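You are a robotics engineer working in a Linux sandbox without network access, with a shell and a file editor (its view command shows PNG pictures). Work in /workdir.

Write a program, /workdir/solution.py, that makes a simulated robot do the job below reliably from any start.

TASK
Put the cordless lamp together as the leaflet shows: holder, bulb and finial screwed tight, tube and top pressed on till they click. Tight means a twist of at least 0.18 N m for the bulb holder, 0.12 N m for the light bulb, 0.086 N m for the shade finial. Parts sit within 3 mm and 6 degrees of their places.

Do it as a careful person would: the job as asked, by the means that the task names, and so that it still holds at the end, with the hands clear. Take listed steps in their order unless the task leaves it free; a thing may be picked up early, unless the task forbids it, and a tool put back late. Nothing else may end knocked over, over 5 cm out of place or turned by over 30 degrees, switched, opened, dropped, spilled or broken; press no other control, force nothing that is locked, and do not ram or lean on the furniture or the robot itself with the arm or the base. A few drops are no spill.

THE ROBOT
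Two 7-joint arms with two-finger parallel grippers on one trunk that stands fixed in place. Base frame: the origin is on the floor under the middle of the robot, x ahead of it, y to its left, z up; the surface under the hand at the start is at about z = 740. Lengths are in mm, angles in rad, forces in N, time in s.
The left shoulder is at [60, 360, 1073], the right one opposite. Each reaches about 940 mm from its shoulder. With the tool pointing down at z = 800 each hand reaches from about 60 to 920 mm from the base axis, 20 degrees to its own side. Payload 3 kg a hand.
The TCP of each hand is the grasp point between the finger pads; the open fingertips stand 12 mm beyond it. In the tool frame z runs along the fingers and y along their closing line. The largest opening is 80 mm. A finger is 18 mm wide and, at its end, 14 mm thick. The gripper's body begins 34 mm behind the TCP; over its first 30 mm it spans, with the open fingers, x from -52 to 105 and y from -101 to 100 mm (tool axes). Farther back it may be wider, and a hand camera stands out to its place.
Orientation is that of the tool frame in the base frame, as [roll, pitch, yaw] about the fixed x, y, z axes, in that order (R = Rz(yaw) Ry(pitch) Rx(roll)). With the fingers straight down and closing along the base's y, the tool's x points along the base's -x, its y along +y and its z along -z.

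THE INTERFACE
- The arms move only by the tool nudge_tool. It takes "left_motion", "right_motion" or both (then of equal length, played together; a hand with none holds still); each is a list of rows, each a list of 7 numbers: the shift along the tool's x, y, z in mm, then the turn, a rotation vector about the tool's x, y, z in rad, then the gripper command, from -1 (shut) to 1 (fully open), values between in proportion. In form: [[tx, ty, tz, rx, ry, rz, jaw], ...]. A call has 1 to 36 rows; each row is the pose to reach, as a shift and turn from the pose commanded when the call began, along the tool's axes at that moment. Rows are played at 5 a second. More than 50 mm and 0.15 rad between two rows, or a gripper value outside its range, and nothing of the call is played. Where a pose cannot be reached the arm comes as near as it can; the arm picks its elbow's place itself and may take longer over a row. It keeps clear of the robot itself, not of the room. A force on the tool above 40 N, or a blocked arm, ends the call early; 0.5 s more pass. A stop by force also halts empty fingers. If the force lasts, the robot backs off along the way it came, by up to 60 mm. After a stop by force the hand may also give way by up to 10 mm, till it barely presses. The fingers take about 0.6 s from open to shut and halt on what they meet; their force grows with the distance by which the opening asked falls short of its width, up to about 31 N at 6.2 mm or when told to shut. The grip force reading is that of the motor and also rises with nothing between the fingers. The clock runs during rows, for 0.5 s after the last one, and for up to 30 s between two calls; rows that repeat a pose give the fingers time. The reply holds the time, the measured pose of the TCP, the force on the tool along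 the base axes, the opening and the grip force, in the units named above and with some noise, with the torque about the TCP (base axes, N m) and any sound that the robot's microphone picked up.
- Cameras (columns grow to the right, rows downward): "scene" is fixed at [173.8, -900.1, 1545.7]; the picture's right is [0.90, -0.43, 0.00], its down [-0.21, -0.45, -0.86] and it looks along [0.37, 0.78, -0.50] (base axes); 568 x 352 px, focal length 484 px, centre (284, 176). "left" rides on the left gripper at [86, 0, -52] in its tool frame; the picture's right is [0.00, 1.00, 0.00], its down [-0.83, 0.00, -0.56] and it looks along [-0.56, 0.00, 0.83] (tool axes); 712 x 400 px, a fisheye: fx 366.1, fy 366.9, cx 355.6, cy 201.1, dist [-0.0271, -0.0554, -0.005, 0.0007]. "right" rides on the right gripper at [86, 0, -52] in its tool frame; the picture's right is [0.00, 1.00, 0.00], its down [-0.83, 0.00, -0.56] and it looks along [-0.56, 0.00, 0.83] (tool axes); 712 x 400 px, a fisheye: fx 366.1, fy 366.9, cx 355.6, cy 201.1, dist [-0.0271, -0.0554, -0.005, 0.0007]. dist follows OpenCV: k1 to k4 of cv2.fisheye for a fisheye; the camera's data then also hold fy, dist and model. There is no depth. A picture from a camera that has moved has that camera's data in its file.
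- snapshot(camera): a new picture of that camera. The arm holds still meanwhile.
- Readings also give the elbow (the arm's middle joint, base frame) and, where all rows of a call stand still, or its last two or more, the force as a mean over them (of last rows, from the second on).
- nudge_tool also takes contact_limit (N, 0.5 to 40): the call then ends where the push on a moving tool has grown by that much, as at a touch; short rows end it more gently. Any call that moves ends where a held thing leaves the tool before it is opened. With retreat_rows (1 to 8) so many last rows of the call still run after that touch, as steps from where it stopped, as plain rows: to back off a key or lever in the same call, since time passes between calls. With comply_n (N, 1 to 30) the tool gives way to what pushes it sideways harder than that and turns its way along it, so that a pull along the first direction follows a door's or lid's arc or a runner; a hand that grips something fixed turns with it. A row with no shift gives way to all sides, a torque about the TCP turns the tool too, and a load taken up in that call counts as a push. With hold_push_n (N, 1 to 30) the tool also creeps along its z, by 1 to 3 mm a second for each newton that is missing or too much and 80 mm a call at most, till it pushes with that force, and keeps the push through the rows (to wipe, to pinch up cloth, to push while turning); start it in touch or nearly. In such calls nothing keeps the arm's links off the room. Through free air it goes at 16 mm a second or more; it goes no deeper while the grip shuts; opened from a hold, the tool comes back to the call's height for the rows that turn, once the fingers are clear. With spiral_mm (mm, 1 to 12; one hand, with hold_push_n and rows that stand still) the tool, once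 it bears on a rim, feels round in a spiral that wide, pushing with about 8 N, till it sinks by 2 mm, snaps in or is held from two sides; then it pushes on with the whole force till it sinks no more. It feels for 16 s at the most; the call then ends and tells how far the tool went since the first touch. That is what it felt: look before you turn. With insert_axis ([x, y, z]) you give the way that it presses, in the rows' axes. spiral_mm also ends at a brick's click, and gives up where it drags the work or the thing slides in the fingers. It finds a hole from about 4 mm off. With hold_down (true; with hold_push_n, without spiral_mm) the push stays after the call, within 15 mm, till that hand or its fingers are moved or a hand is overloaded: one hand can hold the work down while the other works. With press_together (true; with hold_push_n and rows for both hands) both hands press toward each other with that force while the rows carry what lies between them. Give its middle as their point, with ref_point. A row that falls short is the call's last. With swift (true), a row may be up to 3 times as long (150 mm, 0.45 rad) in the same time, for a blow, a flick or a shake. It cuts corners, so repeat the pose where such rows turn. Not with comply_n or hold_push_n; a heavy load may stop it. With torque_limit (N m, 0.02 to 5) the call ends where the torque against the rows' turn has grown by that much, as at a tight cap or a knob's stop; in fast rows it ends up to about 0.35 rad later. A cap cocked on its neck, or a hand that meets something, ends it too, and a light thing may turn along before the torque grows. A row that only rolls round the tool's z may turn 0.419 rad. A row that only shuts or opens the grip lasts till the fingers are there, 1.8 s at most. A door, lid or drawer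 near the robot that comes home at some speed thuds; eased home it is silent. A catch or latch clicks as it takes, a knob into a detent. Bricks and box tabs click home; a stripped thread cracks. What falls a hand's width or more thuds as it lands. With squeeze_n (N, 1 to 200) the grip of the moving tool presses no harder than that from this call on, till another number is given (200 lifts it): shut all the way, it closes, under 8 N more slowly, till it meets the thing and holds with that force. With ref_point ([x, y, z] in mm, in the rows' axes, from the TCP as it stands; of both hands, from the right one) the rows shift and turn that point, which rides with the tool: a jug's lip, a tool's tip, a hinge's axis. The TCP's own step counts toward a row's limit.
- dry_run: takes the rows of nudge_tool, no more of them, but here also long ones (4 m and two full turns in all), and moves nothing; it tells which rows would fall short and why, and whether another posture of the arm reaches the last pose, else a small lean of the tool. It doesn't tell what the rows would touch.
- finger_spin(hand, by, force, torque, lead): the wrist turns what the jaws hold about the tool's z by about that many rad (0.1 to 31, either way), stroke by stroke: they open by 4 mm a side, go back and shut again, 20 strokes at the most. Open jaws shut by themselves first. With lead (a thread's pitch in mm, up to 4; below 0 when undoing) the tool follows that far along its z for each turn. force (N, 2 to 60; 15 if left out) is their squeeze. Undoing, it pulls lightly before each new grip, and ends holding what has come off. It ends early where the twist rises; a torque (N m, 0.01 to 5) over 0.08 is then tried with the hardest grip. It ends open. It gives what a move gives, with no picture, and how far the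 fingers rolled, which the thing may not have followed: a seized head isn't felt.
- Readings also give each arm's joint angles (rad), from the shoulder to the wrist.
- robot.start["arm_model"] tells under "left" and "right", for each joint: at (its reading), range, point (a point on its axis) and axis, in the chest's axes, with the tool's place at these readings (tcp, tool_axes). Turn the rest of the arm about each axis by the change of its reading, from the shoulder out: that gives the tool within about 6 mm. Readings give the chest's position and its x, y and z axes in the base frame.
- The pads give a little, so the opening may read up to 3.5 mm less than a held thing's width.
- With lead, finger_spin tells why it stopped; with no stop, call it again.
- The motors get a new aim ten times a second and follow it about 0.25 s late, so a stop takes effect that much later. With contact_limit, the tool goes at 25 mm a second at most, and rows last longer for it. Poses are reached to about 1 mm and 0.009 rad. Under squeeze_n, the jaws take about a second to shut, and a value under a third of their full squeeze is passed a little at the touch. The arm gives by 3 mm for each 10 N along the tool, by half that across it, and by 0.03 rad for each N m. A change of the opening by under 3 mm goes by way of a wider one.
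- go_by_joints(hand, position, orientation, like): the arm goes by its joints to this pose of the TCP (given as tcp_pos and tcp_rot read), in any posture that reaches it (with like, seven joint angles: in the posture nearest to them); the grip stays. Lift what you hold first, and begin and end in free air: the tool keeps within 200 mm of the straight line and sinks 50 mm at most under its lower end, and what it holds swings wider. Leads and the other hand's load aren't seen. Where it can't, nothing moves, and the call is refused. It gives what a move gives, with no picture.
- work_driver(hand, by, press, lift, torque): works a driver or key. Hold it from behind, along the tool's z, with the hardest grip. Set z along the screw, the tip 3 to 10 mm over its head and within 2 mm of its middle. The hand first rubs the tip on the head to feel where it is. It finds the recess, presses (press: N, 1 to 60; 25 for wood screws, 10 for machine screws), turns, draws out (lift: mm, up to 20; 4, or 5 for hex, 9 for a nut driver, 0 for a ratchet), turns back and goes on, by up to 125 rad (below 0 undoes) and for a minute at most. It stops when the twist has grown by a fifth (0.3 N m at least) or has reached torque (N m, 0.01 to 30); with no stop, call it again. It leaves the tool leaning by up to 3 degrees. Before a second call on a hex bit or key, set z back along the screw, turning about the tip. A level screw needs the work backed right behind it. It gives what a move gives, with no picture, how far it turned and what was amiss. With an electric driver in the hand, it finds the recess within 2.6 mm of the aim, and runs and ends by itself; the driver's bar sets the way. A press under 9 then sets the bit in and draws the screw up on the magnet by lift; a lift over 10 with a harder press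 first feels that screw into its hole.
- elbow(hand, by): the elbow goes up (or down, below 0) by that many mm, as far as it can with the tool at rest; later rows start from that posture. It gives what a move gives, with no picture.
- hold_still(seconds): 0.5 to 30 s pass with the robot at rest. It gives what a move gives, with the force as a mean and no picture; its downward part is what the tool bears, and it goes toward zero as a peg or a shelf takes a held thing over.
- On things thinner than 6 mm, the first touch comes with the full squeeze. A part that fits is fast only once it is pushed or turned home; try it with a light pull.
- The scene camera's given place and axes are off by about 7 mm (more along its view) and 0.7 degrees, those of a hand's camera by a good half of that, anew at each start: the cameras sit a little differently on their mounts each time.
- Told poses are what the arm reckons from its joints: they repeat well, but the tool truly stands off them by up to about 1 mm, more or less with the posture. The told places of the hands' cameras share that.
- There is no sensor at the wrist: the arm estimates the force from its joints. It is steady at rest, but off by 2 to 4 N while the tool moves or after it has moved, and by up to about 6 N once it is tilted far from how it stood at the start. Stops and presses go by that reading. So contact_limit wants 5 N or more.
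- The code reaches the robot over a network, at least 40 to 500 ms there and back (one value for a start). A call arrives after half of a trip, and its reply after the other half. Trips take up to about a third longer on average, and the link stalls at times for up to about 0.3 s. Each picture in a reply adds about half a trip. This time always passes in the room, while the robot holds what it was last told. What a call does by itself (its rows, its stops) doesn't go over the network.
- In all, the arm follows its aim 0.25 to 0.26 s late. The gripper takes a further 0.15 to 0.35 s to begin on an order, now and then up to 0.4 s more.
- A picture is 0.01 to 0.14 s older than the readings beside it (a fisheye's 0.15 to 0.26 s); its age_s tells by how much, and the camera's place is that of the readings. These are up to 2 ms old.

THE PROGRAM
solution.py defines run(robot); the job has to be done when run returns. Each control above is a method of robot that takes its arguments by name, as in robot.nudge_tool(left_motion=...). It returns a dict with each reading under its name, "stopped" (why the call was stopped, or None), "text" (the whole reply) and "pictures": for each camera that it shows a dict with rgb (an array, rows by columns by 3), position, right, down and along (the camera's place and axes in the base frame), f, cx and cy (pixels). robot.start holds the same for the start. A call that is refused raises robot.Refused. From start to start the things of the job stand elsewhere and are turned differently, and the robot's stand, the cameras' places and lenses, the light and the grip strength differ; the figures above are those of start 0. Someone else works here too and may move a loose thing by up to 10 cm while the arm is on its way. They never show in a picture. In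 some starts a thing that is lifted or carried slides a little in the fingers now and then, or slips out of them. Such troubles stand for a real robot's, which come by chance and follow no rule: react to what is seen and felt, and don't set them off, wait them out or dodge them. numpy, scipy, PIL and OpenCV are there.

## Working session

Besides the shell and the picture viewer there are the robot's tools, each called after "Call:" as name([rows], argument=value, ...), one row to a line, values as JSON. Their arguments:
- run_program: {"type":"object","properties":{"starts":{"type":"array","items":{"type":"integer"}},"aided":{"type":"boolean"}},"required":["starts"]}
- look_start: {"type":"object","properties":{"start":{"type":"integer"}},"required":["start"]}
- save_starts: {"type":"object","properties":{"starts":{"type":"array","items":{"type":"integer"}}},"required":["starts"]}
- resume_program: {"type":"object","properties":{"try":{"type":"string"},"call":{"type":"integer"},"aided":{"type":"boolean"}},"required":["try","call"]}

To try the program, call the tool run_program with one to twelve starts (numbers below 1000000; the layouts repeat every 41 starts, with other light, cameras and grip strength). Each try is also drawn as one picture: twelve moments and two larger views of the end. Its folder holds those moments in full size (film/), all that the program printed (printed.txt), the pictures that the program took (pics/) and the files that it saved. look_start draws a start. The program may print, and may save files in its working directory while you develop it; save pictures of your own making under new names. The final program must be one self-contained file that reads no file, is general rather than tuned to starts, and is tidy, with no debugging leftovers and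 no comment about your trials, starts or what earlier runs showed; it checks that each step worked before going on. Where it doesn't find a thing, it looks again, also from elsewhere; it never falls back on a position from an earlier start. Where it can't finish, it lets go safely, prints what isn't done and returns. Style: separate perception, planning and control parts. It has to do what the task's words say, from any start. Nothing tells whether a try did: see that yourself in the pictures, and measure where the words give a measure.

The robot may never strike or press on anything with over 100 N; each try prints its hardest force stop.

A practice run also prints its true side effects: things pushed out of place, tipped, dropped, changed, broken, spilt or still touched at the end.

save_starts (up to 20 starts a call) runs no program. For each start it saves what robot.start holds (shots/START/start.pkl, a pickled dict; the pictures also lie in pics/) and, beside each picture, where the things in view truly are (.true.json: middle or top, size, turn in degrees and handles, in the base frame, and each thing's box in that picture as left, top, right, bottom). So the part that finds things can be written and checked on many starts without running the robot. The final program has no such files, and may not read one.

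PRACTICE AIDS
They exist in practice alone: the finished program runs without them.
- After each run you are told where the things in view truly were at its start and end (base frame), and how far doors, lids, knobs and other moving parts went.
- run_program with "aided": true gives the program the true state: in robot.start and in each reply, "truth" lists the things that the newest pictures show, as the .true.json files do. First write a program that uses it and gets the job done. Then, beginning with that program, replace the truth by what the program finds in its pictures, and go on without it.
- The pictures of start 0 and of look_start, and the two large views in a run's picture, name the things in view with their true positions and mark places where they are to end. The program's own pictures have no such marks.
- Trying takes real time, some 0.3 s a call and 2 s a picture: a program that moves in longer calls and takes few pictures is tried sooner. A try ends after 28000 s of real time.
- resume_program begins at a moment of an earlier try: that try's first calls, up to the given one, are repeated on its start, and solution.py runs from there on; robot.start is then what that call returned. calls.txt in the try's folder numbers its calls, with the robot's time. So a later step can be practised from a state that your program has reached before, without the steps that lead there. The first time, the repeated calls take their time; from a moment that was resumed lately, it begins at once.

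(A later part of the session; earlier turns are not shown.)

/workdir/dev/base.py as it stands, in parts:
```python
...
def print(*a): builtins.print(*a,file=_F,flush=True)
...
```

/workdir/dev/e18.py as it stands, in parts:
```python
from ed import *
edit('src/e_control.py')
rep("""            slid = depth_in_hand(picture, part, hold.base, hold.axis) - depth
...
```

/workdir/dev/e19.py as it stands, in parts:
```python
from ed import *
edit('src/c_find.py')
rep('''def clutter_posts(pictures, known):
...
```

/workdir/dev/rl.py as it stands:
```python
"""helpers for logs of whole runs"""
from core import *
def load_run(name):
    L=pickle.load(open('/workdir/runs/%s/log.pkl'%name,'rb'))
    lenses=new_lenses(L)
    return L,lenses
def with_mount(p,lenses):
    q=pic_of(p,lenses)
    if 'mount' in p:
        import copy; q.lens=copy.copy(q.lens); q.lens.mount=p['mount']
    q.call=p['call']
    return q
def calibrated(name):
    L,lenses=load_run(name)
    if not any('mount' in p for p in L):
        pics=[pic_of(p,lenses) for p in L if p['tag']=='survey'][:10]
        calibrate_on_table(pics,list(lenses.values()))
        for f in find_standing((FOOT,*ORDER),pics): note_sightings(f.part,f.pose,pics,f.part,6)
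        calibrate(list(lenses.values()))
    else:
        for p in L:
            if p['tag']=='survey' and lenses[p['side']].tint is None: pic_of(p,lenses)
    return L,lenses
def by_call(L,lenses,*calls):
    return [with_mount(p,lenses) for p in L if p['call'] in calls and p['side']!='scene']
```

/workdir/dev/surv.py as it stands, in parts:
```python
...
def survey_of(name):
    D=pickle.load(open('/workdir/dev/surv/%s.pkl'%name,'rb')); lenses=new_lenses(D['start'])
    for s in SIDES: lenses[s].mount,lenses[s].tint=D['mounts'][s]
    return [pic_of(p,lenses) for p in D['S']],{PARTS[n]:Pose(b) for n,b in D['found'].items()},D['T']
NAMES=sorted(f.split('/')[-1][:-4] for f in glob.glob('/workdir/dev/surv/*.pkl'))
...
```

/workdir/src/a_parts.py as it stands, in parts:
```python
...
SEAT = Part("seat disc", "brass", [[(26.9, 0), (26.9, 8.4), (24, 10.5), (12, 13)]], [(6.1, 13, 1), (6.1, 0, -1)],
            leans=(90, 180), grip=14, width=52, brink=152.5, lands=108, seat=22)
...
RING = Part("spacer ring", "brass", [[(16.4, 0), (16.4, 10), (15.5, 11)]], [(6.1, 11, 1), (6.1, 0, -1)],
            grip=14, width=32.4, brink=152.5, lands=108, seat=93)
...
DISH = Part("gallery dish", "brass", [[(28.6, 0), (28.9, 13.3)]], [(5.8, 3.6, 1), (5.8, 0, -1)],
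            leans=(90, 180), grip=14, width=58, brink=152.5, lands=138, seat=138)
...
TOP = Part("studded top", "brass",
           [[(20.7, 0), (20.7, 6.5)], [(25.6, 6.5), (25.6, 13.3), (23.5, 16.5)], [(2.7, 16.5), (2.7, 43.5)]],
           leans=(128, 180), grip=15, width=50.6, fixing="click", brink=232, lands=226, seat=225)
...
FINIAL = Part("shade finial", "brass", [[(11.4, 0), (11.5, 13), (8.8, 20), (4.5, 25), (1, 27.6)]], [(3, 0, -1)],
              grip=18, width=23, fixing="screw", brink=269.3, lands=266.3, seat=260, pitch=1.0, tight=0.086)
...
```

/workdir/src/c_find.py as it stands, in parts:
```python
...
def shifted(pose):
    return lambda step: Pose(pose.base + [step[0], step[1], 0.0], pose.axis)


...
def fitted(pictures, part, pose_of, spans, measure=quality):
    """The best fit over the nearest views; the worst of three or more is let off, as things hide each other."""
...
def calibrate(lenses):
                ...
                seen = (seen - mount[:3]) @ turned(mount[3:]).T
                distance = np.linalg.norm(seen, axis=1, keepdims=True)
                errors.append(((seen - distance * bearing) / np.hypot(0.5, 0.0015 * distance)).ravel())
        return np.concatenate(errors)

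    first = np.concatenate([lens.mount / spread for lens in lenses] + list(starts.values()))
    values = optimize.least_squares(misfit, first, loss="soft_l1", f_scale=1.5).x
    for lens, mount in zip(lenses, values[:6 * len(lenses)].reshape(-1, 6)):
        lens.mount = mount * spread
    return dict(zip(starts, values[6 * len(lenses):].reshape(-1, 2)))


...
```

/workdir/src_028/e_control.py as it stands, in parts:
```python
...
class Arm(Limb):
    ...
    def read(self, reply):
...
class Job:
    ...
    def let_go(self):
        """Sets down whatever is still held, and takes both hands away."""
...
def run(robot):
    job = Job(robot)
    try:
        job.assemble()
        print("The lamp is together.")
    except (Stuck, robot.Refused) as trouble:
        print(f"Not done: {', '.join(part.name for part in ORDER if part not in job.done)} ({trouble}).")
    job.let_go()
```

```bash
cd /workdir/dev; cat core.py data.py surv.py | head -90; sed -n 1,158p ../src/a_parts.py
```

```text
import sys,glob
sys.path.insert(0,'/workdir/dev')
from data import *
from montage import montage
for _f in sorted(glob.glob('/workdir/src/[a-z]_*.py')): exec(compile(open(_f).read(),_f,'exec'))
np.set_printoptions(precision=2,suppress=True,linewidth=170)
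PARTS={p.name:p for p in (FOOT,)+ORDER}
def pic_of(p,lenses):
    s=p['state'];h=p['side']
    q=Picture(p,lenses[h],s[h+'_gripper_width'])
    q.tag=p['tag'];q.side=h;q.truth={t['name']:t for t in p.get('truth') or []}
    return q
def overlay(tr,size=360,gamma=0.75,traces=None):
    pic=tr.picture; lo,hi=tr.pixels.min(0),tr.pixels.max(0); c=(lo+hi)/2; half=max(hi-lo)/2*1.15+6; k=size/(2*half)
    M=np.array([[k,0,size/2-k*c[0]],[0,k,size/2-k*c[1]]])
    im=cv2.warpAffine((255*(pic.data['rgb'][...,::-1]/255.)**gamma).astype('u1'),M,(size,size),flags=cv2.INTER_CUBIC)
    for t in traces or [tr]:
        for p,o in zip(t.pixels,t.outer):
            cv2.circle(im,tuple(np.rint((M[:,:2]@p+M[:,2])*8).astype(int)),8,(255,0,255) if o else (255,255,0),-1,cv2.LINE_AA,3)
    return im
def on_table(xy): return lambda v: standing(np.array(xy[:2])+v)
def new_lenses(L):
    return {p['side']:Lens(p,np.array(p['state'][p['side']+'_tcp_pos']),Rotation.from_euler('xyz',p['state'][p['side']+'_tcp_rot']).as_matrix()) for p in L if p['tag']=='start' and p['side']!='scene'}
def lenses_for(r,L):
    M=pickle.load(open('/workdir/dev/mounts.pkl','rb'))[r]; out=new_lenses(L)
    for s in SIDES: out[s].mount,out[s].tint=M[s]
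    return out
import pickle,glob,numpy as np,functools
RUNS=sorted(glob.glob('/workdir/runs/011_start*'))+sorted(glob.glob('/workdir/runs/012_start*'))
def load(r): return pickle.load(open(r+'/log.pkl','rb'))
def truth_of(pics):
    T={}
    for p in pics:
        for t in p.get('truth') or []: T.setdefault(t['name'],t)
    return T
from rl import *
def survey_of(name):
    D=pickle.load(open('/workdir/dev/surv/%s.pkl'%name,'rb')); lenses=new_lenses(D['start'])
    for s in SIDES: lenses[s].mount,lenses[s].tint=D['mounts'][s]
    return [pic_of(p,lenses) for p in D['S']],{PARTS[n]:Pose(b) for n,b in D['found'].items()},D['T']
NAMES=sorted(f.split('/')[-1][:-4] for f in glob.glob('/workdir/dev/surv/*.pkl'))
def leaflet_corners(T):
    c=np.array(T['leaflet']['centre'][:2]); a=np.radians(T['leaflet']['yaw']+90); R=np.array([[np.cos(a),-np.sin(a)],[np.sin(a),np.cos(a)]])
    return c+np.array([(-96.5,-210),(-96.5,210),(96.5,210),(96.5,-210)])@R.T,c,R
def draw(pics,posts,T,name,k=0.5):
    X,Y=np.meshgrid(np.arange(1120,640,-1/k),np.arange(600,-400,-1/k),indexing='ij'); P=np.dstack([X,Y,np.full(X.shape,TABLE)]); acc=[]
    for p in pics:
        px=p.pixels(P); im=sample(p.data['rgb'],px).astype('f'); im[sample(p.usable,px)==0]=np.nan; acc.append(im)
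    import warnings; warnings.simplefilter('ignore')
    im=np.nan_to_num(np.nanmedian(acc,axis=0)).astype('u1')[...,::-1].copy(); px=lambda xy:(int((600-xy[1])*k),int((1120-xy[0])*k))
    for x,y,r,t in posts: cv2.circle(im,px((x,y)),1,(0,0,255) if t<TABLE+500 else (0,0,0),-1)
    cv2.polylines(im,[np.array([px(c) for c in leaflet_corners(T)[0]])],True,(255,0,0),1)
    cv2.putText(im,name,(3,235),0,0.45,(255,255,255),1)
    return im
def deficit(posts,T):
    """how far points of the true sheet stand out of the posts"""
    _,c,R=leaflet_corners(T); u,v=np.meshgrid(np.linspace(0,0.6,13),np.linspace(-210,210,43)); 
    P=c+np.column_stack([-96.5+u.ravel()*193,v.ravel()])@R.T; z=TABLE+265*u.ravel()
    aside=np.linalg.norm(P[:,None]-posts[:,:2],axis=2)-posts[:,2]; above=z[:,None]-posts[:,3]
    return np.hypot(np.maximum(aside,0),np.maximum(above,0)).min(axis=1)
"""Puts the cordless lamp together with two arms and their hand cameras.

Lengths are in mm, angles in rad, places in the robot's base frame. The file has four parts:
the catalogue of the lamp's parts, perception, planning and control.
"""
import contextlib
import functools
import itertools
from dataclasses import dataclass, field, replace

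import cv2
import numpy as np
from scipy import ndimage, optimize, spatial
from scipy.spatial.transform import Rotation

TABLE = 740.0
UP = np.array([0.0, 0.0, 1.0])
SIDES = ("left", "right")


def unit(v):
    return v / (np.linalg.norm(v, axis=-1, keepdims=True) + 1e-12)


def turned(vector):
    return Rotation.from_rotvec(vector).as_matrix()


def frame_about(axis):
    """Three orthonormal rows, the last of which is the axis."""
    first = unit(np.cross([0.0, 1.0, 0.0] if abs(axis[1]) < 0.9 else [1.0, 0.0, 0.0], axis))
    return np.array([first, np.cross(axis, first), axis])


def wrapped(angle):
    return (angle + np.pi) % (2 * np.pi) - np.pi


def ramp(value, zero_at, one_at):
    return np.clip((value - zero_at) / (one_at - zero_at), 0.0, 1.0)


# ======================================================================================
# The lamp's parts
# ======================================================================================

@dataclass(eq=False)
class Part:
    """A body of revolution. Its own heights count from its underside, along its axis."""
    name: str
    colour: str
    solids: list            # convex pieces from the bottom up, each a list of (radius, height)
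    rims: list = ()         # circles inside the outline: (radius, height, +1 on top or -1 underneath)
    mark: tuple = None      # the patch by which it is spotted: colour, height, radius
    leans: tuple = (90,)    # the angles in degrees at which it can lie after a fall
    grip: float = 0.0       # the height at which it is gripped
    width: float = 0.0      # what the gripper reads when it holds it there
    fixing: str = "loose"   # loose, screw or click
    brink: float = 0.0      # heights of its underside over the table: where it bears if it misses its hole,
    lands: float = 0.0      # how far it is lowered,
    seat: float = 0.0       # and where it sits in the finished lamp
    pitch: float = 0.0      # of its thread
    tight: float = 0.0      # the twist in N m that counts as tight

    def __post_init__(self):
        self.solids = [np.array(solid, float) for solid in self.solids]
        self.profile = np.vstack(self.solids)
        self.radius, self.height = self.profile.max(axis=0)
        levels = np.arange(0.25, self.height, 0.5)
        radii = np.max([np.interp(levels, solid[:, 1], solid[:, 0], 0, 0) for solid in self.solids], axis=0)
        self.middle = float(np.average(levels, weights=radii ** 2))
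        tops = {levels[radii > radius - 5].max() + 0.5: radius for radius in np.arange(self.radius, 0, -5)[::-1]}
        self.terraces = [(radius, top) for top, radius in tops.items()]       # cylinders that together hold it
        self.flat = self.height < self.radius
        self.mark = self.mark or (self.colour, self.middle, self.radius)

    def extent(self, height, angle):
        """How far it reaches from a point of its axis, in a direction at that angle to the axis."""
        radii, heights = self.profile.T
        return float(np.max(radii * abs(np.sin(angle)) + (heights - height) * np.cos(angle)))

    def rest_height(self, lean):
        """The height of its middle over the table when its axis leans by that much."""
        return self.extent(self.middle, np.pi - lean)


FOOT = Part("lamp foot", "brass", [[(61, 0), (61, 9), (55, 13), (40, 18), (20, 22)], [(4.8, 22), (4.4, 152)]],
            leans=(), grip=126, width=9)
SEAT = Part("seat disc", "brass", [[(26.9, 0), (26.9, 8.4), (24, 10.5), (12, 13)]], [(6.1, 13, 1), (6.1, 0, -1)],
            leans=(90, 180), grip=14, width=52, brink=152.5, lands=108, seat=22)
VASE = Part("pear vase", "teal", [[(19, 0), (25, 7), (27.2, 17), (24.6, 30), (19, 45), (13.6, 57)]],
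            [(5.4, 57, 1), (5.4, 0, -1)], leans=(46, 108, 180), grip=25, width=55.5, brink=152.5, lands=98, seat=35)
RING = Part("spacer ring", "brass", [[(16.4, 0), (16.4, 10), (15.5, 11)]], [(6.1, 11, 1), (6.1, 0, -1)],
            grip=14, width=32.4, brink=152.5, lands=108, seat=93)
BEAD = Part("round bead", "blue", [[(11, 0), (16, 5), (19, 11), (19.8, 17), (19, 23), (16, 29), (11, 34)]],
            [(5.3, 33, 1), (5.3, 1, -1)], leans=(48, 67, 90), grip=17, width=40, brink=152.5, lands=106, seat=104)
DISH = Part("gallery dish", "brass", [[(28.6, 0), (28.9, 13.3)]], [(5.8, 3.6, 1), (5.8, 0, -1)],
            leans=(90, 180), grip=14, width=58, brink=152.5, lands=138, seat=138)
HOLDER = Part("bulb holder", "black", [[(13.5, 0), (13.5, 31)]], [(7, 31, 1), (5, 0, -1)], leans=(90, 180),
              grip=26, width=27, fixing="screw", brink=152.5, lands=146, seat=142, pitch=1.3, tight=0.18)
BULB = Part("light bulb", "white",
            [[(6.2, 0), (6.2, 12)], [(9.7, 12), (14.7, 22), (17.3, 33), (17.3, 43), (14.4, 52), (9, 58), (1, 61)]],
            mark=("bright", 54, 13), leans=(76, 92),
            grip=42, width=33, fixing="screw", brink=174, lands=168, seat=161.3, pitch=2.8, tight=0.12)
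TUBE = Part("opal tube", "white", [[(25, 0), (25, 89.5)]], [(21.2, 89.5, 1), (21.2, 0, -1)], mark=("dark", 89.5, 18),
            grip=75, width=49.2, fixing="click", brink=151.5, lands=143, seat=142)
TOP = Part("studded top", "brass",
           [[(20.7, 0), (20.7, 6.5)], [(25.6, 6.5), (25.6, 13.3), (23.5, 16.5)], [(2.7, 16.5), (2.7, 43.5)]],
           leans=(128, 180), grip=15, width=50.6, fixing="click", brink=232, lands=226, seat=225)
SHADE = Part("lamp shade", "beige", [[(85, 0), (65.8, 99.5)], [(11.1, 90), (11.1, 107.7)]],
             [(62.8, 99.5, 1), (3.8, 107.7, 1)], mark=("brass", 106, 13), leans=(),
             grip=110, width=21, brink=179, lands=152, seat=152)
FINIAL = Part("shade finial", "brass", [[(11.4, 0), (11.5, 13), (8.8, 20), (4.5, 25), (1, 27.6)]], [(3, 0, -1)],
              grip=18, width=23, fixing="screw", brink=269.3, lands=266.3, seat=260, pitch=1.0, tight=0.086)
ORDER = (SEAT, VASE, RING, BEAD, DISH, HOLDER, BULB, TUBE, TOP, SHADE, FINIAL)


@functools.cache
def lamp_with(count):
    """The shape of the lamp once so many parts are on its foot."""
    base, rod = FOOT.solids
    solids = [base] + [solid + [0, part.seat] for part in ORDER[:count] for solid in part.solids]
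    if HOLDER not in ORDER[:count]:
        solids.append(np.maximum(rod, [0, solids[-1][-1, 1]]))
    return Part("lamp", "brass", solids, mark=FOOT.mark)


@dataclass
class Pose:
    """Where a part is: the middle of its underside, and its axis."""
    base: np.ndarray
    axis: np.ndarray = field(default_factory=UP.copy)

    def at(self, height):
        return self.base + height * self.axis

    @property
    def lean(self):
        return float(np.arccos(np.clip(self.axis[2], -1.0, 1.0)))

    @property
    def lies(self):
        """Whether it is on its side: neither upright nor upside down."""
        return 0 < self.lean < 3

    @property
    def heading(self):
        return float(np.arctan2(self.axis[1], self.axis[0]))


def standing(xy, height=0.0):
    return Pose(np.array([xy[0], xy[1], TABLE + height]))


def resting(part, xy, heading, lean):
    """The pose of a part that rests on the table with its middle over xy."""
    axis = np.array([np.sin(lean) * np.cos(heading), np.sin(lean) * np.sin(heading), np.cos(lean)])
    return Pose(np.array([xy[0], xy[1], TABLE + part.rest_height(lean)]) - part.middle * axis, axis)
```

```bash
cd /workdir/dev; cat ../src/b_percep.py; ls surv | head -80 | tr '\n' ' '; du -sh ../runs; df -h /workdir | tail -1
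```

```text
# ======================================================================================
# Perception
# ======================================================================================

def told_place(data):
    return np.array(data["position"], float), np.array([data["right"], data["down"], data["along"]], float)


class Lens:
    """What is learnt about one hand's camera: its error on the mount, and the table's tint."""

    def __init__(self, data, tcp, tool_axes):
        position, axes = told_place(data)
        self.tcp, self.tool_axes = axes @ (tcp - position), axes @ tool_axes
        self.mount = np.zeros(6)        # shift and turn; like the tool's place, in the camera's axes
        self.tint = None
        self.sightings = []             # bearings of things that stand still
        self.centred = []               # points seen midway between the fingers


class Picture:
    """A fisheye picture with its colour and edge measures."""

    def __init__(self, data, lens, opening):
        self.lens, self.data = lens, data
        self.told = position, axes = told_place(data)
        self.tcp, self.tool_axes = position + lens.tcp @ axes, axes.T @ lens.tool_axes
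        self.colour = self._colour_against_table(data["rgb"])
        self.edges = self._edge_tensor()
        self.usable = self._usable(opening)

    def _colour_against_table(self, rgb):
        """Log brightness, redness and blueness, each nought on the table."""
        red, green, blue = cv2.split(np.log(cv2.GaussianBlur(rgb.astype(np.float32), (0, 0), 0.8) + 8))
        colour = np.dstack([green, red - green, blue - green])
        rows, columns = green.shape
        usual = np.median(colour[rows // 12:rows * 2 // 3:3, columns // 5:-columns // 5:3], axis=(0, 1))
        if self.lens.tint is None:
            self.lens.tint = usual[1:]
        return colour - np.array([usual[0], *self.lens.tint], np.float32)

    def _edge_tensor(self):
        weighted = self.colour * np.array([1.0, 3.0, 1.2], np.float32)
        dx, dy = (cv2.Sobel(weighted, -1, *order, scale=0.125) for order in ((1, 0), (0, 1)))
        return np.dstack([(dx * dx - dy * dy).sum(axis=2), (2 * dx * dy).sum(axis=2)])

    def _usable(self, opening):
        """1 where neither the lens's rim nor a finger is seen."""
        mask = np.zeros(self.colour.shape[:2], np.uint8)
        cv2.circle(mask, (round(self.data["cx"]), round(self.data["cy"])), round(0.93 * self.data["f"]), 1, -1)
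        mask[:2], mask[-2:] = 0, 0
        for side in (-1, 1):
            corners = [(x, side * (opening / 2 + y), z) for x in (-10, 10)
                       for y, z in ((2, 12), (16, 12), (4, -34), (42, -34))]
            outline = cv2.convexHull(self.pixels(self.tcp + np.array(corners) @ self.tool_axes.T).astype(np.int32))
            cv2.fillPoly(mask, [outline], 0)
            cv2.polylines(mask, [outline], True, 0, 5)
        return mask

    @property
    def eye(self):
        return mounted(self.told, self.lens.mount)[0]

    def in_camera(self, points):
        eye, axes = mounted(self.told, self.lens.mount)
        return (points - eye) @ axes.T

    def pixels(self, points):
        x, y, z = np.moveaxis(self.in_camera(points), -1, 0)
        off_axis = np.hypot(x, y) + 1e-9
        angle = np.minimum(np.arctan2(off_axis, z), 1.3)
        scale = angle * np.polyval([*self.data["dist"][::-1], 1.0], angle * angle) / off_axis
        return np.stack([self.data["f"] * scale * x + self.data["cx"],
                         self.data["fy"] * scale * y + self.data["cy"]], axis=-1)

    def likeness(self, name, colour=None):
        """How far each pixel looks like a material, from 0 to 1."""
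        bright, red, blue = np.moveaxis(self.colour if colour is None else colour, -1, 0)
        if name == "brass":
            return np.maximum(ramp(blue, -0.4, -0.65) * ramp(red, -0.1, 0.0), 0.7 * ramp(bright, 0.3, 0.45))
        if name == "teal":
            return ramp(red, -0.2, -0.4)
        if name == "blue":
            return ramp(blue, 0.22, 0.4) * ramp(red, 0.1, 0.0)
        if name == "black":
            return ramp(bright, -0.6, -0.95) * ramp(abs(blue), 0.4, 0.25) * ramp(red, -0.2, -0.1)
        if name == "white":
            return np.maximum(ramp(red, 0.02, 0.05), ramp(bright, 0.2, 0.3)) * ramp(blue, -0.3, -0.2)
        if name == "bright":
            return ramp(bright, 0.0, 0.8) * ramp(blue, -0.3, -0.2)
        if name == "dark":
            return ramp(bright, 0.1, -0.7) * ramp(abs(blue), 0.5, 0.35) * ramp(red, -0.2, -0.1)
        if name == "paper":
            return ramp(bright + blue, -0.35, -0.1) * ramp(red, 0.03, 0.07)
        if name == "beige":
            return ramp(red, 0.02, 0.06) * ramp(blue, -0.06, -0.15) * ramp(blue, -0.7, -0.5)
        return ramp(red, 0.055, 0.035) * ramp(red, -0.2, -0.12) * ramp(abs(blue), 0.28, 0.2) * ramp(bright, -0.9, -0.7)


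def mounted(told, mount):
    """A camera's place and axes, from the told ones and the error of its mount."""
    position, axes = told
    return position + mount[:3] @ axes, cv2.Rodrigues(mount[3:])[0] @ axes


def sample(image, pixels):
    """The image's values at an array of pixels that has two dimensions."""
    return cv2.remap(image, pixels.astype(np.float32), None, cv2.INTER_LINEAR)


# ---- outlines ------------------------------------------------------------------------

CIRCLE = np.array([(np.cos(a), np.sin(a), 0.0) for a in np.linspace(0, 2 * np.pi, 64, endpoint=False)])


def surface_points(profile):
    """Points on the circles of a profile, in the part's own axes."""
    return (profile[:, 0, None, None] * CIRCLE + profile[:, 1, None, None] * UP).reshape(-1, 3)


def contour(part, pose, eye, spacing):
    """The lines of a part as seen from the eye, a point every `spacing` rad of view.

    Gives the points and their tangents, and for each whether it lies on the outer outline.
    """
    axes = frame_about(pose.axis)
    view = frame_about(unit(pose.at(part.height / 2) - eye))
    eye_height = (eye - pose.base) @ pose.axis

    def flat(points):
        seen = (points - eye) @ view.T
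        return (seen[:, :2] / np.maximum(seen[:, 2:], 1.0)).astype(np.float32)

    def loop_round(local):
        points = pose.base + local @ axes
        corners = points[cv2.convexHull(flat(points), returnPoints=False)[:, 0]]
        corners = np.vstack([corners, corners[:1]])
        run = np.r_[0, np.cumsum(np.linalg.norm(np.diff(unit(corners - eye), axis=0), axis=1))]
        stations = np.linspace(0, run[-1], max(8, int(run[-1] / spacing)), endpoint=False)
        ahead, behind = (np.column_stack([np.interp(stations + step, run, c, period=run[-1]) for c in corners.T])
                         for step in (spacing / 4, -spacing / 4))
        return (ahead + behind) / 2, unit(ahead - behind), flat(corners)

    def within(points, border):
        sides, to_points = np.diff(border, axis=0), flat(points)[:, None] - border[:-1]
        return (sides[:, 0] * to_points[..., 1] - sides[:, 1] * to_points[..., 0] >= 0).all(axis=1)

    loops = [loop_round(surface_points(solid)) for solid in part.solids]
    lines = []
    for i, (points, tangents, _) in enumerate(loops):
        shown, outer = np.ones(len(points), bool), np.ones(len(points), bool)
        for j, (_, _, border) in enumerate(loops):
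            if j != i:
                overlaps = within(points, border)
                outer &= ~overlaps
                if (j > i) == (eye_height > part.solids[max(i, j)][0, 1]):
                    shown &= ~overlaps
        lines.append((points[shown], tangents[shown], outer[shown]))
    for radius, height, face in part.rims:
        if face * (eye_height - height) > 0.35 * np.linalg.norm(eye - pose.base):
            points, tangents, _ = loop_round(surface_points(np.array([[radius, height]], float)))
            lines.append((points, tangents, np.zeros(len(points), bool)))
    return (np.concatenate(column) for column in zip(*lines))


class Trace:
    """A part's contour laid over a picture, with the picture's edges across it."""
    STEP = 0.5

    def __init__(self, picture, part, pose):
        self.picture, self.part, self.pose = picture, part, pose
        size = (part.radius + part.height / 2) / np.linalg.norm(pose.at(part.height / 2) - picture.eye)
        points, tangents, outer = contour(part, pose, picture.eye, np.clip(size / 12, 0.006, 0.014))
        pixels = picture.pixels(points)
        tangents = unit(picture.pixels(points + 0.2 * tangents) - pixels)
        seen = sample(picture.usable, pixels[None])[0] > 0
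        self.share = seen.mean()
        self.points, self.pixels, self.outer = points[seen], pixels[seen], outer[seen]
        self.normals = tangents[seen, ::-1] * [1, -1]

    def shift_by(self, pose):
        """How far each point moves across the contour when the part takes another pose."""
        swing = turned(np.cross(self.pose.axis, pose.axis))
        moved = pose.base + (self.points - self.pose.base) @ swing.T
        return ((self.picture.pixels(moved) - self.pixels) * self.normals).sum(axis=1)

    def edges_within(self, reach):
        """Offsets across the contour, and for each point and offset the strength of an edge that peaks there."""
        steps = int(reach / self.STEP) + 2
        offsets = np.arange(-steps, steps + 1) * self.STEP
        across = self.pixels[:, None] + offsets[:, None] * self.normals[:, None]
        along = self.normals[:, None, ::-1] * [1, -1]
        tensor = sum(sample(self.picture.edges, across + k * along) for k in (-1, 0, 1)) / 3
        nx, ny = self.normals.T[..., None]
        energy = tensor[..., 0] * (nx * nx - ny * ny) + tensor[..., 1] * 2 * nx * ny
        strength = ndimage.gaussian_filter1d(np.sqrt(np.maximum(energy, 0)), 1.0, axis=1)
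        peaks = strength >= ndimage.maximum_filter1d(strength, 5, axis=1)
        peaks[:, [0, -1]] = False
        alike = self.picture.likeness(self.part.colour, sample(self.picture.colour, across))
        leaves_part = ramp(ndimage.convolve1d(alike, [-1, 0, 0, 0, 0, 0, 0, 0, 1], axis=1, mode="nearest"), 0.0, 0.5)
        fitting = np.where(self.outer[:, None], 0.55 + 0.45 * leaves_part, 0.7)
        return offsets, peaks * fitting * strength ** 2 / (strength ** 2 + 0.03 ** 2)

    def nearest_edges(self, reach=2.5):
        offsets, strength = self.edges_within(reach)
        best = (strength * np.exp(-0.5 * (offsets / (0.6 * reach)) ** 2)).argmax(axis=1)
        return offsets[best], strength[np.arange(len(best)), best]

    def support(self):
        """How well the picture bears out the contour, from 0 to 1."""
        offset, strength = self.nearest_edges()
        return float(np.mean(strength * np.exp(-0.5 * (offset / 1.2) ** 2)))

    def shows_hole(self):
        """How much the brightness changes across the lines inside the outline, from 0 to 1."""
        pixels, normals = self.pixels[~self.outer], self.normals[~self.outer]
        if len(pixels) < 6:
            return 0.0
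        inside, outside = sample(self.picture.colour, np.array([pixels - 1.5 * normals, pixels + 1.5 * normals]))
        return float(min(1.0, abs(np.mean(outside[:, 0] - inside[:, 0]))))

    def stands_out(self):
        """How far the part's colour lies just inside the outline, and not just outside it."""
        pixels, normals = self.pixels[self.outer], self.normals[self.outer]
        if not len(pixels):
            return 0.0
        depth = max(3.0, 0.15 * np.linalg.norm(pixels - pixels.mean(axis=0), axis=1).min())
        colours = sample(self.picture.colour, np.array([pixels - depth * normals, pixels + depth * normals]))
        inside, outside = self.picture.likeness(self.part.colour, colours)
        return float(inside.mean() * (1 - 0.7 * outside.mean()))


def fit(pictures, part, pose_of, spans):
    """Lays a part's contour on the pictures' edges.

    pose_of turns a few numbers into a pose; each is searched within its span about nought.
    Gives the best numbers and the traces there, or None if too little of the part is in view.
    """
    spans = np.array(spans, float)
    values = np.zeros(len(spans))
    for attempt in range(5):
        traces = [Trace(picture, part, pose_of(values)) for picture in pictures]
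        traces = [trace for trace in traces if trace.share > 0.2]
        if not traces:
            return None
        if attempt == 4:
            return values, traces
        nudged = [pose_of(values + step) for step in np.diag(spans) / 100]
        slopes = np.vstack([np.column_stack([100 * trace.shift_by(pose) for pose in nudged]) for trace in traces])
        if attempt < 2:
            values = values + spans * _best_on_grid(traces, slopes, 0.3 ** attempt)
        else:
            offset, strength = np.hstack([trace.nearest_edges() for trace in traces])
            weight = strength / (1 + (offset / 1.2) ** 2)
            normal = slopes.T @ (weight[:, None] * slopes) + 4 * np.eye(len(spans))
            values = values + spans * np.linalg.solve(normal, slopes.T @ (weight * offset) - 4 * values / spans)


def _best_on_grid(traces, slopes, share):
    """The step, as a share of the spans, that brings most contour points onto edges."""
    swings = share * np.percentile(abs(slopes), 90, axis=0)
    counts = np.clip(np.ceil(swings), 1, 30 if len(swings) < 3 else 9).astype(int)
    grid = np.array(list(itertools.product(*(np.linspace(-share, share, 2 * n + 1) for n in counts))))
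    found = [trace.edges_within(swings.sum() + 3) for trace in traces]
    offsets, strength = found[0][0], np.vstack([edges for _, edges in found])
    blur = max(1.0, 0.7 * (swings / counts).max()) / Trace.STEP
    taper = np.arange(-int(2 * blur), int(2 * blur) + 1)
    nearness = ndimage.grey_dilation(strength, structure=np.exp(-0.5 * (taper / blur) ** 2)[None] - 1)
    index = np.clip(np.rint((grid @ slopes.T - offsets[0]) / Trace.STEP).astype(int), 0, len(offsets) - 1)
    score = nearness[np.arange(len(slopes)), index].mean(axis=1)
    return grid[np.argmax(score - 0.02 * (grid ** 2).sum(axis=1) / share ** 2)]
023_start12.pkl 023_start13.pkl 023_start14.pkl 023_start15.pkl 023_start16.pkl 023_start17.pkl 023_start18.pkl 023_start19.pkl 024_start41.pkl 024_start42.pkl 024_start43.pkl 024_start44.pkl 024_start45.pkl 024_start46.pkl 024_start47.pkl 024_start48.pkl 024_start49.pkl 024_start50.pkl 024_start51.pkl 024_start52.pkl 026_start42.pkl 026_start45.pkl 026_start53.pkl 026_start54.pkl 026_start55.pkl 026_start56.pkl 026_start57.pkl 026_start58.pkl 026_start59.pkl 026_start60.pkl 027_start57.pkl 027_start82.pkl 027_start83.pkl 027_start84.pkl 027_start85.pkl 027_start86.pkl 027_start87.pkl 027_start88.pkl 027_start89.pkl 027_start90.pkl 027_start91.pkl 027_start92.pkl 14G	../runs
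/dev/vda        252G   16G   66G  19% /
```

```bash
cd /workdir/dev; cat > t50.py <<'E'
from surv import *
import sys
BR=(SEAT,RING,DISH,TOP,FINIAL)
for name in NAMES[int(sys.argv[1])::2]:
    pics,found,T=survey_of(name)
    M=np.array([[fitted(pics,p,shifted(found[q]),[11,11]).score for q in BR] for p in BR])
    best=np.trace(M); alt=max(sum(M[i,j] for i,j in enumerate(pm)) for pm in itertools.permutations(range(5)) if pm!=(0,1,2,3,4))
    col=[BR[M[:,j].argmax()].name.split()[-1]+'@'+BR[j].name.split()[-1] for j in range(5) if M[:,j].argmax()!=j]
    print(name,'diag',np.diag(M),'margin %.2f'%(best-alt),'seat@dish %.2f dish@seat %.2f seat@top %.2f top@seat %.2f'%(M[0,2],M[2,0],M[0,3],M[3,0]),col,flush=True)
E
(python3 t50.py 0 > s1.txt &  python3 t50.py 1 > s2.txt; wait); cat s1.txt s2.txt | sort
```

```text
023_start12 diag [0.7  0.73 0.61 0.7  0.76] margin 0.44 seat@dish 0.60 dish@seat 0.26 seat@top 0.40 top@seat 0.56 []
023_start13 diag [0.73 0.71 0.68 0.74 0.82] margin 0.25 seat@dish 0.57 dish@seat 0.30 seat@top 0.60 top@seat 0.62 []
023_start14 diag [0.74 0.7  0.54 0.8  0.84] margin 0.42 seat@dish 0.58 dish@seat 0.27 seat@top 0.36 top@seat 0.52 ['disc@dish']
023_start15 diag [0.74 0.7  0.53 0.82 0.86] margin 0.21 seat@dish 0.76 dish@seat 0.30 seat@top 0.36 top@seat 0.49 ['disc@dish']
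023_start16 diag [0.74 0.79 0.64 0.63 0.78] margin 0.36 seat@dish 0.61 dish@seat 0.29 seat@top 0.52 top@seat 0.49 []
023_start17 diag [0.76 0.81 0.74 0.8  0.84] margin 0.53 seat@dish 0.54 dish@seat 0.30 seat@top 0.45 top@seat 0.57 []
023_start18 diag [0.65 0.72 0.58 0.71 0.79] margin 0.32 seat@dish 0.65 dish@seat 0.26 seat@top 0.48 top@seat 0.51 ['disc@dish']
023_start19 diag [0.69 0.74 0.65 0.83 0.78] margin 0.51 seat@dish 0.56 dish@seat 0.27 seat@top 0.37 top@seat 0.55 []
024_start41 diag [0.7  0.73 0.58 0.68 0.67] margin 0.29 seat@dish 0.71 dish@seat 0.28 seat@top 0.47 top@seat 0.52 ['disc@dish']
024_start42 diag [0.76 0.72 0.66 0.79 0.78] margin 0.49 seat@dish 0.58 dish@seat 0.30 seat@top 0.44 top@seat 0.63 []
024_start43 diag [0.71 0.68 0.6  0.74 0.8 ] margin 0.47 seat@dish 0.58 dish@seat 0.26 seat@top 0.44 top@seat 0.52 []
024_start44 diag [0.83 0.77 0.71 0.79 0.78] margin 0.59 seat@dish 0.52 dish@seat 0.27 seat@top 0.56 top@seat 0.47 []
024_start45 diag [0.79 0.81 0.65 0.81 0.81] margin 0.59 seat@dish 0.55 dish@seat 0.28 seat@top 0.43 top@seat 0.57 []
024_start46 diag [0.68 0.65 0.56 0.73 0.8 ] margin 0.22 seat@dish 0.78 dish@seat 0.23 seat@top 0.48 top@seat 0.52 ['disc@dish']
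024_start47 diag [0.68 0.75 0.6  0.83 0.82] margin 0.37 seat@dish 0.64 dish@seat 0.26 seat@top 0.37 top@seat 0.56 ['disc@dish']
024_start48 diag [0.75 0.73 0.62 0.77 0.75] margin 0.44 seat@dish 0.65 dish@seat 0.28 seat@top 0.38 top@seat 0.54 ['disc@dish']
024_start49 diag [0.76 0.73 0.58 0.77 0.78] margin 0.40 seat@dish 0.66 dish@seat 0.28 seat@top 0.48 top@seat 0.40 ['disc@dish']
024_start50 diag [0.77 0.8  0.66 0.79 0.83] margin 0.49 seat@dish 0.63 dish@seat 0.30 seat@top 0.36 top@seat 0.53 []
024_start51 diag [0.74 0.78 0.66 0.74 0.8 ] margin 0.41 seat@dish 0.58 dish@seat 0.28 seat@top 0.54 top@seat 0.53 []
024_start52 diag [0.71 0.78 0.6  0.77 0.74] margin 0.24 seat@dish 0.78 dish@seat 0.28 seat@top 0.43 top@seat 0.51 ['disc@dish']
026_start42 diag [0.77 0.73 0.64 0.8  0.82] margin 0.51 seat@dish 0.60 dish@seat 0.30 seat@top 0.44 top@seat 0.62 []
026_start45 diag [0.78 0.81 0.67 0.79 0.79] margin 0.60 seat@dish 0.55 dish@seat 0.27 seat@top 0.43 top@seat 0.54 []
026_start53 diag [0.7  0.74 0.6  0.67 0.67] margin 0.45 seat@dish 0.60 dish@seat 0.24 seat@top 0.42 top@seat 0.41 ['disc@dish']
026_start54 diag [0.67 0.61 0.64 0.76 0.73] margin 0.21 seat@dish 0.67 dish@seat 0.29 seat@top 0.59 top@seat 0.62 ['disc@dish']
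026_start55 diag [0.77 0.72 0.55 0.79 0.86] margin 0.49 seat@dish 0.54 dish@seat 0.28 seat@top 0.45 top@seat 0.53 []
026_start56 diag [0.68 0.72 0.52 0.81 0.84] margin 0.16 seat@dish 0.78 dish@seat 0.26 seat@top 0.34 top@seat 0.49 ['disc@dish']
026_start57 diag [0.75 0.76 0.61 0.68 0.86] margin 0.36 seat@dish 0.68 dish@seat 0.32 seat@top 0.56 top@seat 0.49 ['disc@dish']
026_start58 diag [0.77 0.78 0.69 0.81 0.87] margin 0.56 seat@dish 0.52 dish@seat 0.30 seat@top 0.45 top@seat 0.57 []
026_start59 diag [0.75 0.77 0.63 0.77 0.76] margin 0.50 seat@dish 0.62 dish@seat 0.27 seat@top 0.38 top@seat 0.55 []
026_start60 diag [0.71 0.73 0.68 0.81 0.8 ] margin 0.59 seat@dish 0.55 dish@seat 0.26 seat@top 0.37 top@seat 0.55 []
027_start57 diag [0.74 0.76 0.61 0.67 0.85] margin 0.35 seat@dish 0.69 dish@seat 0.31 seat@top 0.57 top@seat 0.48 ['disc@dish']
027_start82 diag [0.73 0.76 0.59 0.72 0.79] margin 0.30 seat@dish 0.71 dish@seat 0.31 seat@top 0.53 top@seat 0.55 ['disc@dish']
027_start83 diag [0.69 0.7  0.61 0.76 0.68] margin 0.40 seat@dish 0.62 dish@seat 0.28 seat@top 0.42 top@seat 0.55 ['disc@dish']
027_start84 diag [0.79 0.76 0.64 0.69 0.82] margin 0.55 seat@dish 0.52 dish@seat 0.27 seat@top 0.43 top@seat 0.49 []
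027_start85 diag [0.78 0.72 0.68 0.8  0.74] margin 0.50 seat@dish 0.52 dish@seat 0.28 seat@top 0.56 top@seat 0.51 []
027_start86 diag [0.74 0.76 0.63 0.76 0.68] margin 0.47 seat@dish 0.61 dish@seat 0.29 seat@top 0.43 top@seat 0.53 []
027_start87 diag [0.71 0.71 0.6  0.74 0.83] margin 0.29 seat@dish 0.76 dish@seat 0.26 seat@top 0.48 top@seat 0.54 ['disc@dish']
027_start88 diag [0.73 0.74 0.59 0.78 0.72] margin 0.44 seat@dish 0.62 dish@seat 0.26 seat@top 0.34 top@seat 0.56 ['disc@dish']
027_start89 diag [0.7  0.72 0.59 0.73 0.66] margin 0.35 seat@dish 0.67 dish@seat 0.28 seat@top 0.40 top@seat 0.55 ['disc@dish']
027_start90 diag [0.73 0.68 0.57 0.8  0.69] margin 0.32 seat@dish 0.68 dish@seat 0.29 seat@top 0.43 top@seat 0.47 ['disc@dish']
027_start91 diag [0.77 0.78 0.6  0.78 0.81] margin 0.42 seat@dish 0.67 dish@seat 0.28 seat@top 0.36 top@seat 0.53 ['disc@dish']
027_start92 diag [0.73 0.76 0.63 0.72 0.79] margin 0.39 seat@dish 0.58 dish@seat 0.27 seat@top 0.54 top@seat 0.52 []
```

```bash
cd /workdir; python3 - <<'E'
s=open('src/c_find.py').read()
a="        lens.mount = mount * spread\n    return dict(zip(starts, values[6 * len(lenses):].reshape(-1, 2)))\n"
assert a in s
open('src/c_find.py','w').write(s.replace(a,"        lens.mount = mount * spread\n"))
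s=open('src/e_control.py').read()
a="({trouble}).\")\n    job.let_go()"
assert a in s
open('src/e_control.py','w').write(s.replace(a,"({trouble}).\")\n    finally:\n        job.let_go()"))
E
grep -n "calibrate(" src/*.py; tail -12 src/e_control.py; python3 dev/build.py hooks
```

```text
src/c_find.py:271:def calibrate(lenses):
src/c_find.py:307:    calibrate(lenses)
src/e_control.py:255:    def recalibrate(self):
src/e_control.py:256:        calibrate([arm.lens for arm in self.arms])
src/e_control.py:271:        self.recalibrate()
src/e_control.py:333:            self.recalibrate()
src/e_control.py:372:            self.recalibrate()
src/e_control.py:396:                self.recalibrate()
                self.park(arm)


def run(robot):
    job = Job(robot)
    try:
        job.assemble()
        print("The lamp is together.")
    except (Stuck, robot.Refused) as trouble:
        print(f"Not done: {', '.join(part.name for part in ORDER if part not in job.done)} ({trouble}).")
    finally:
        job.let_go()
1923 lines
```

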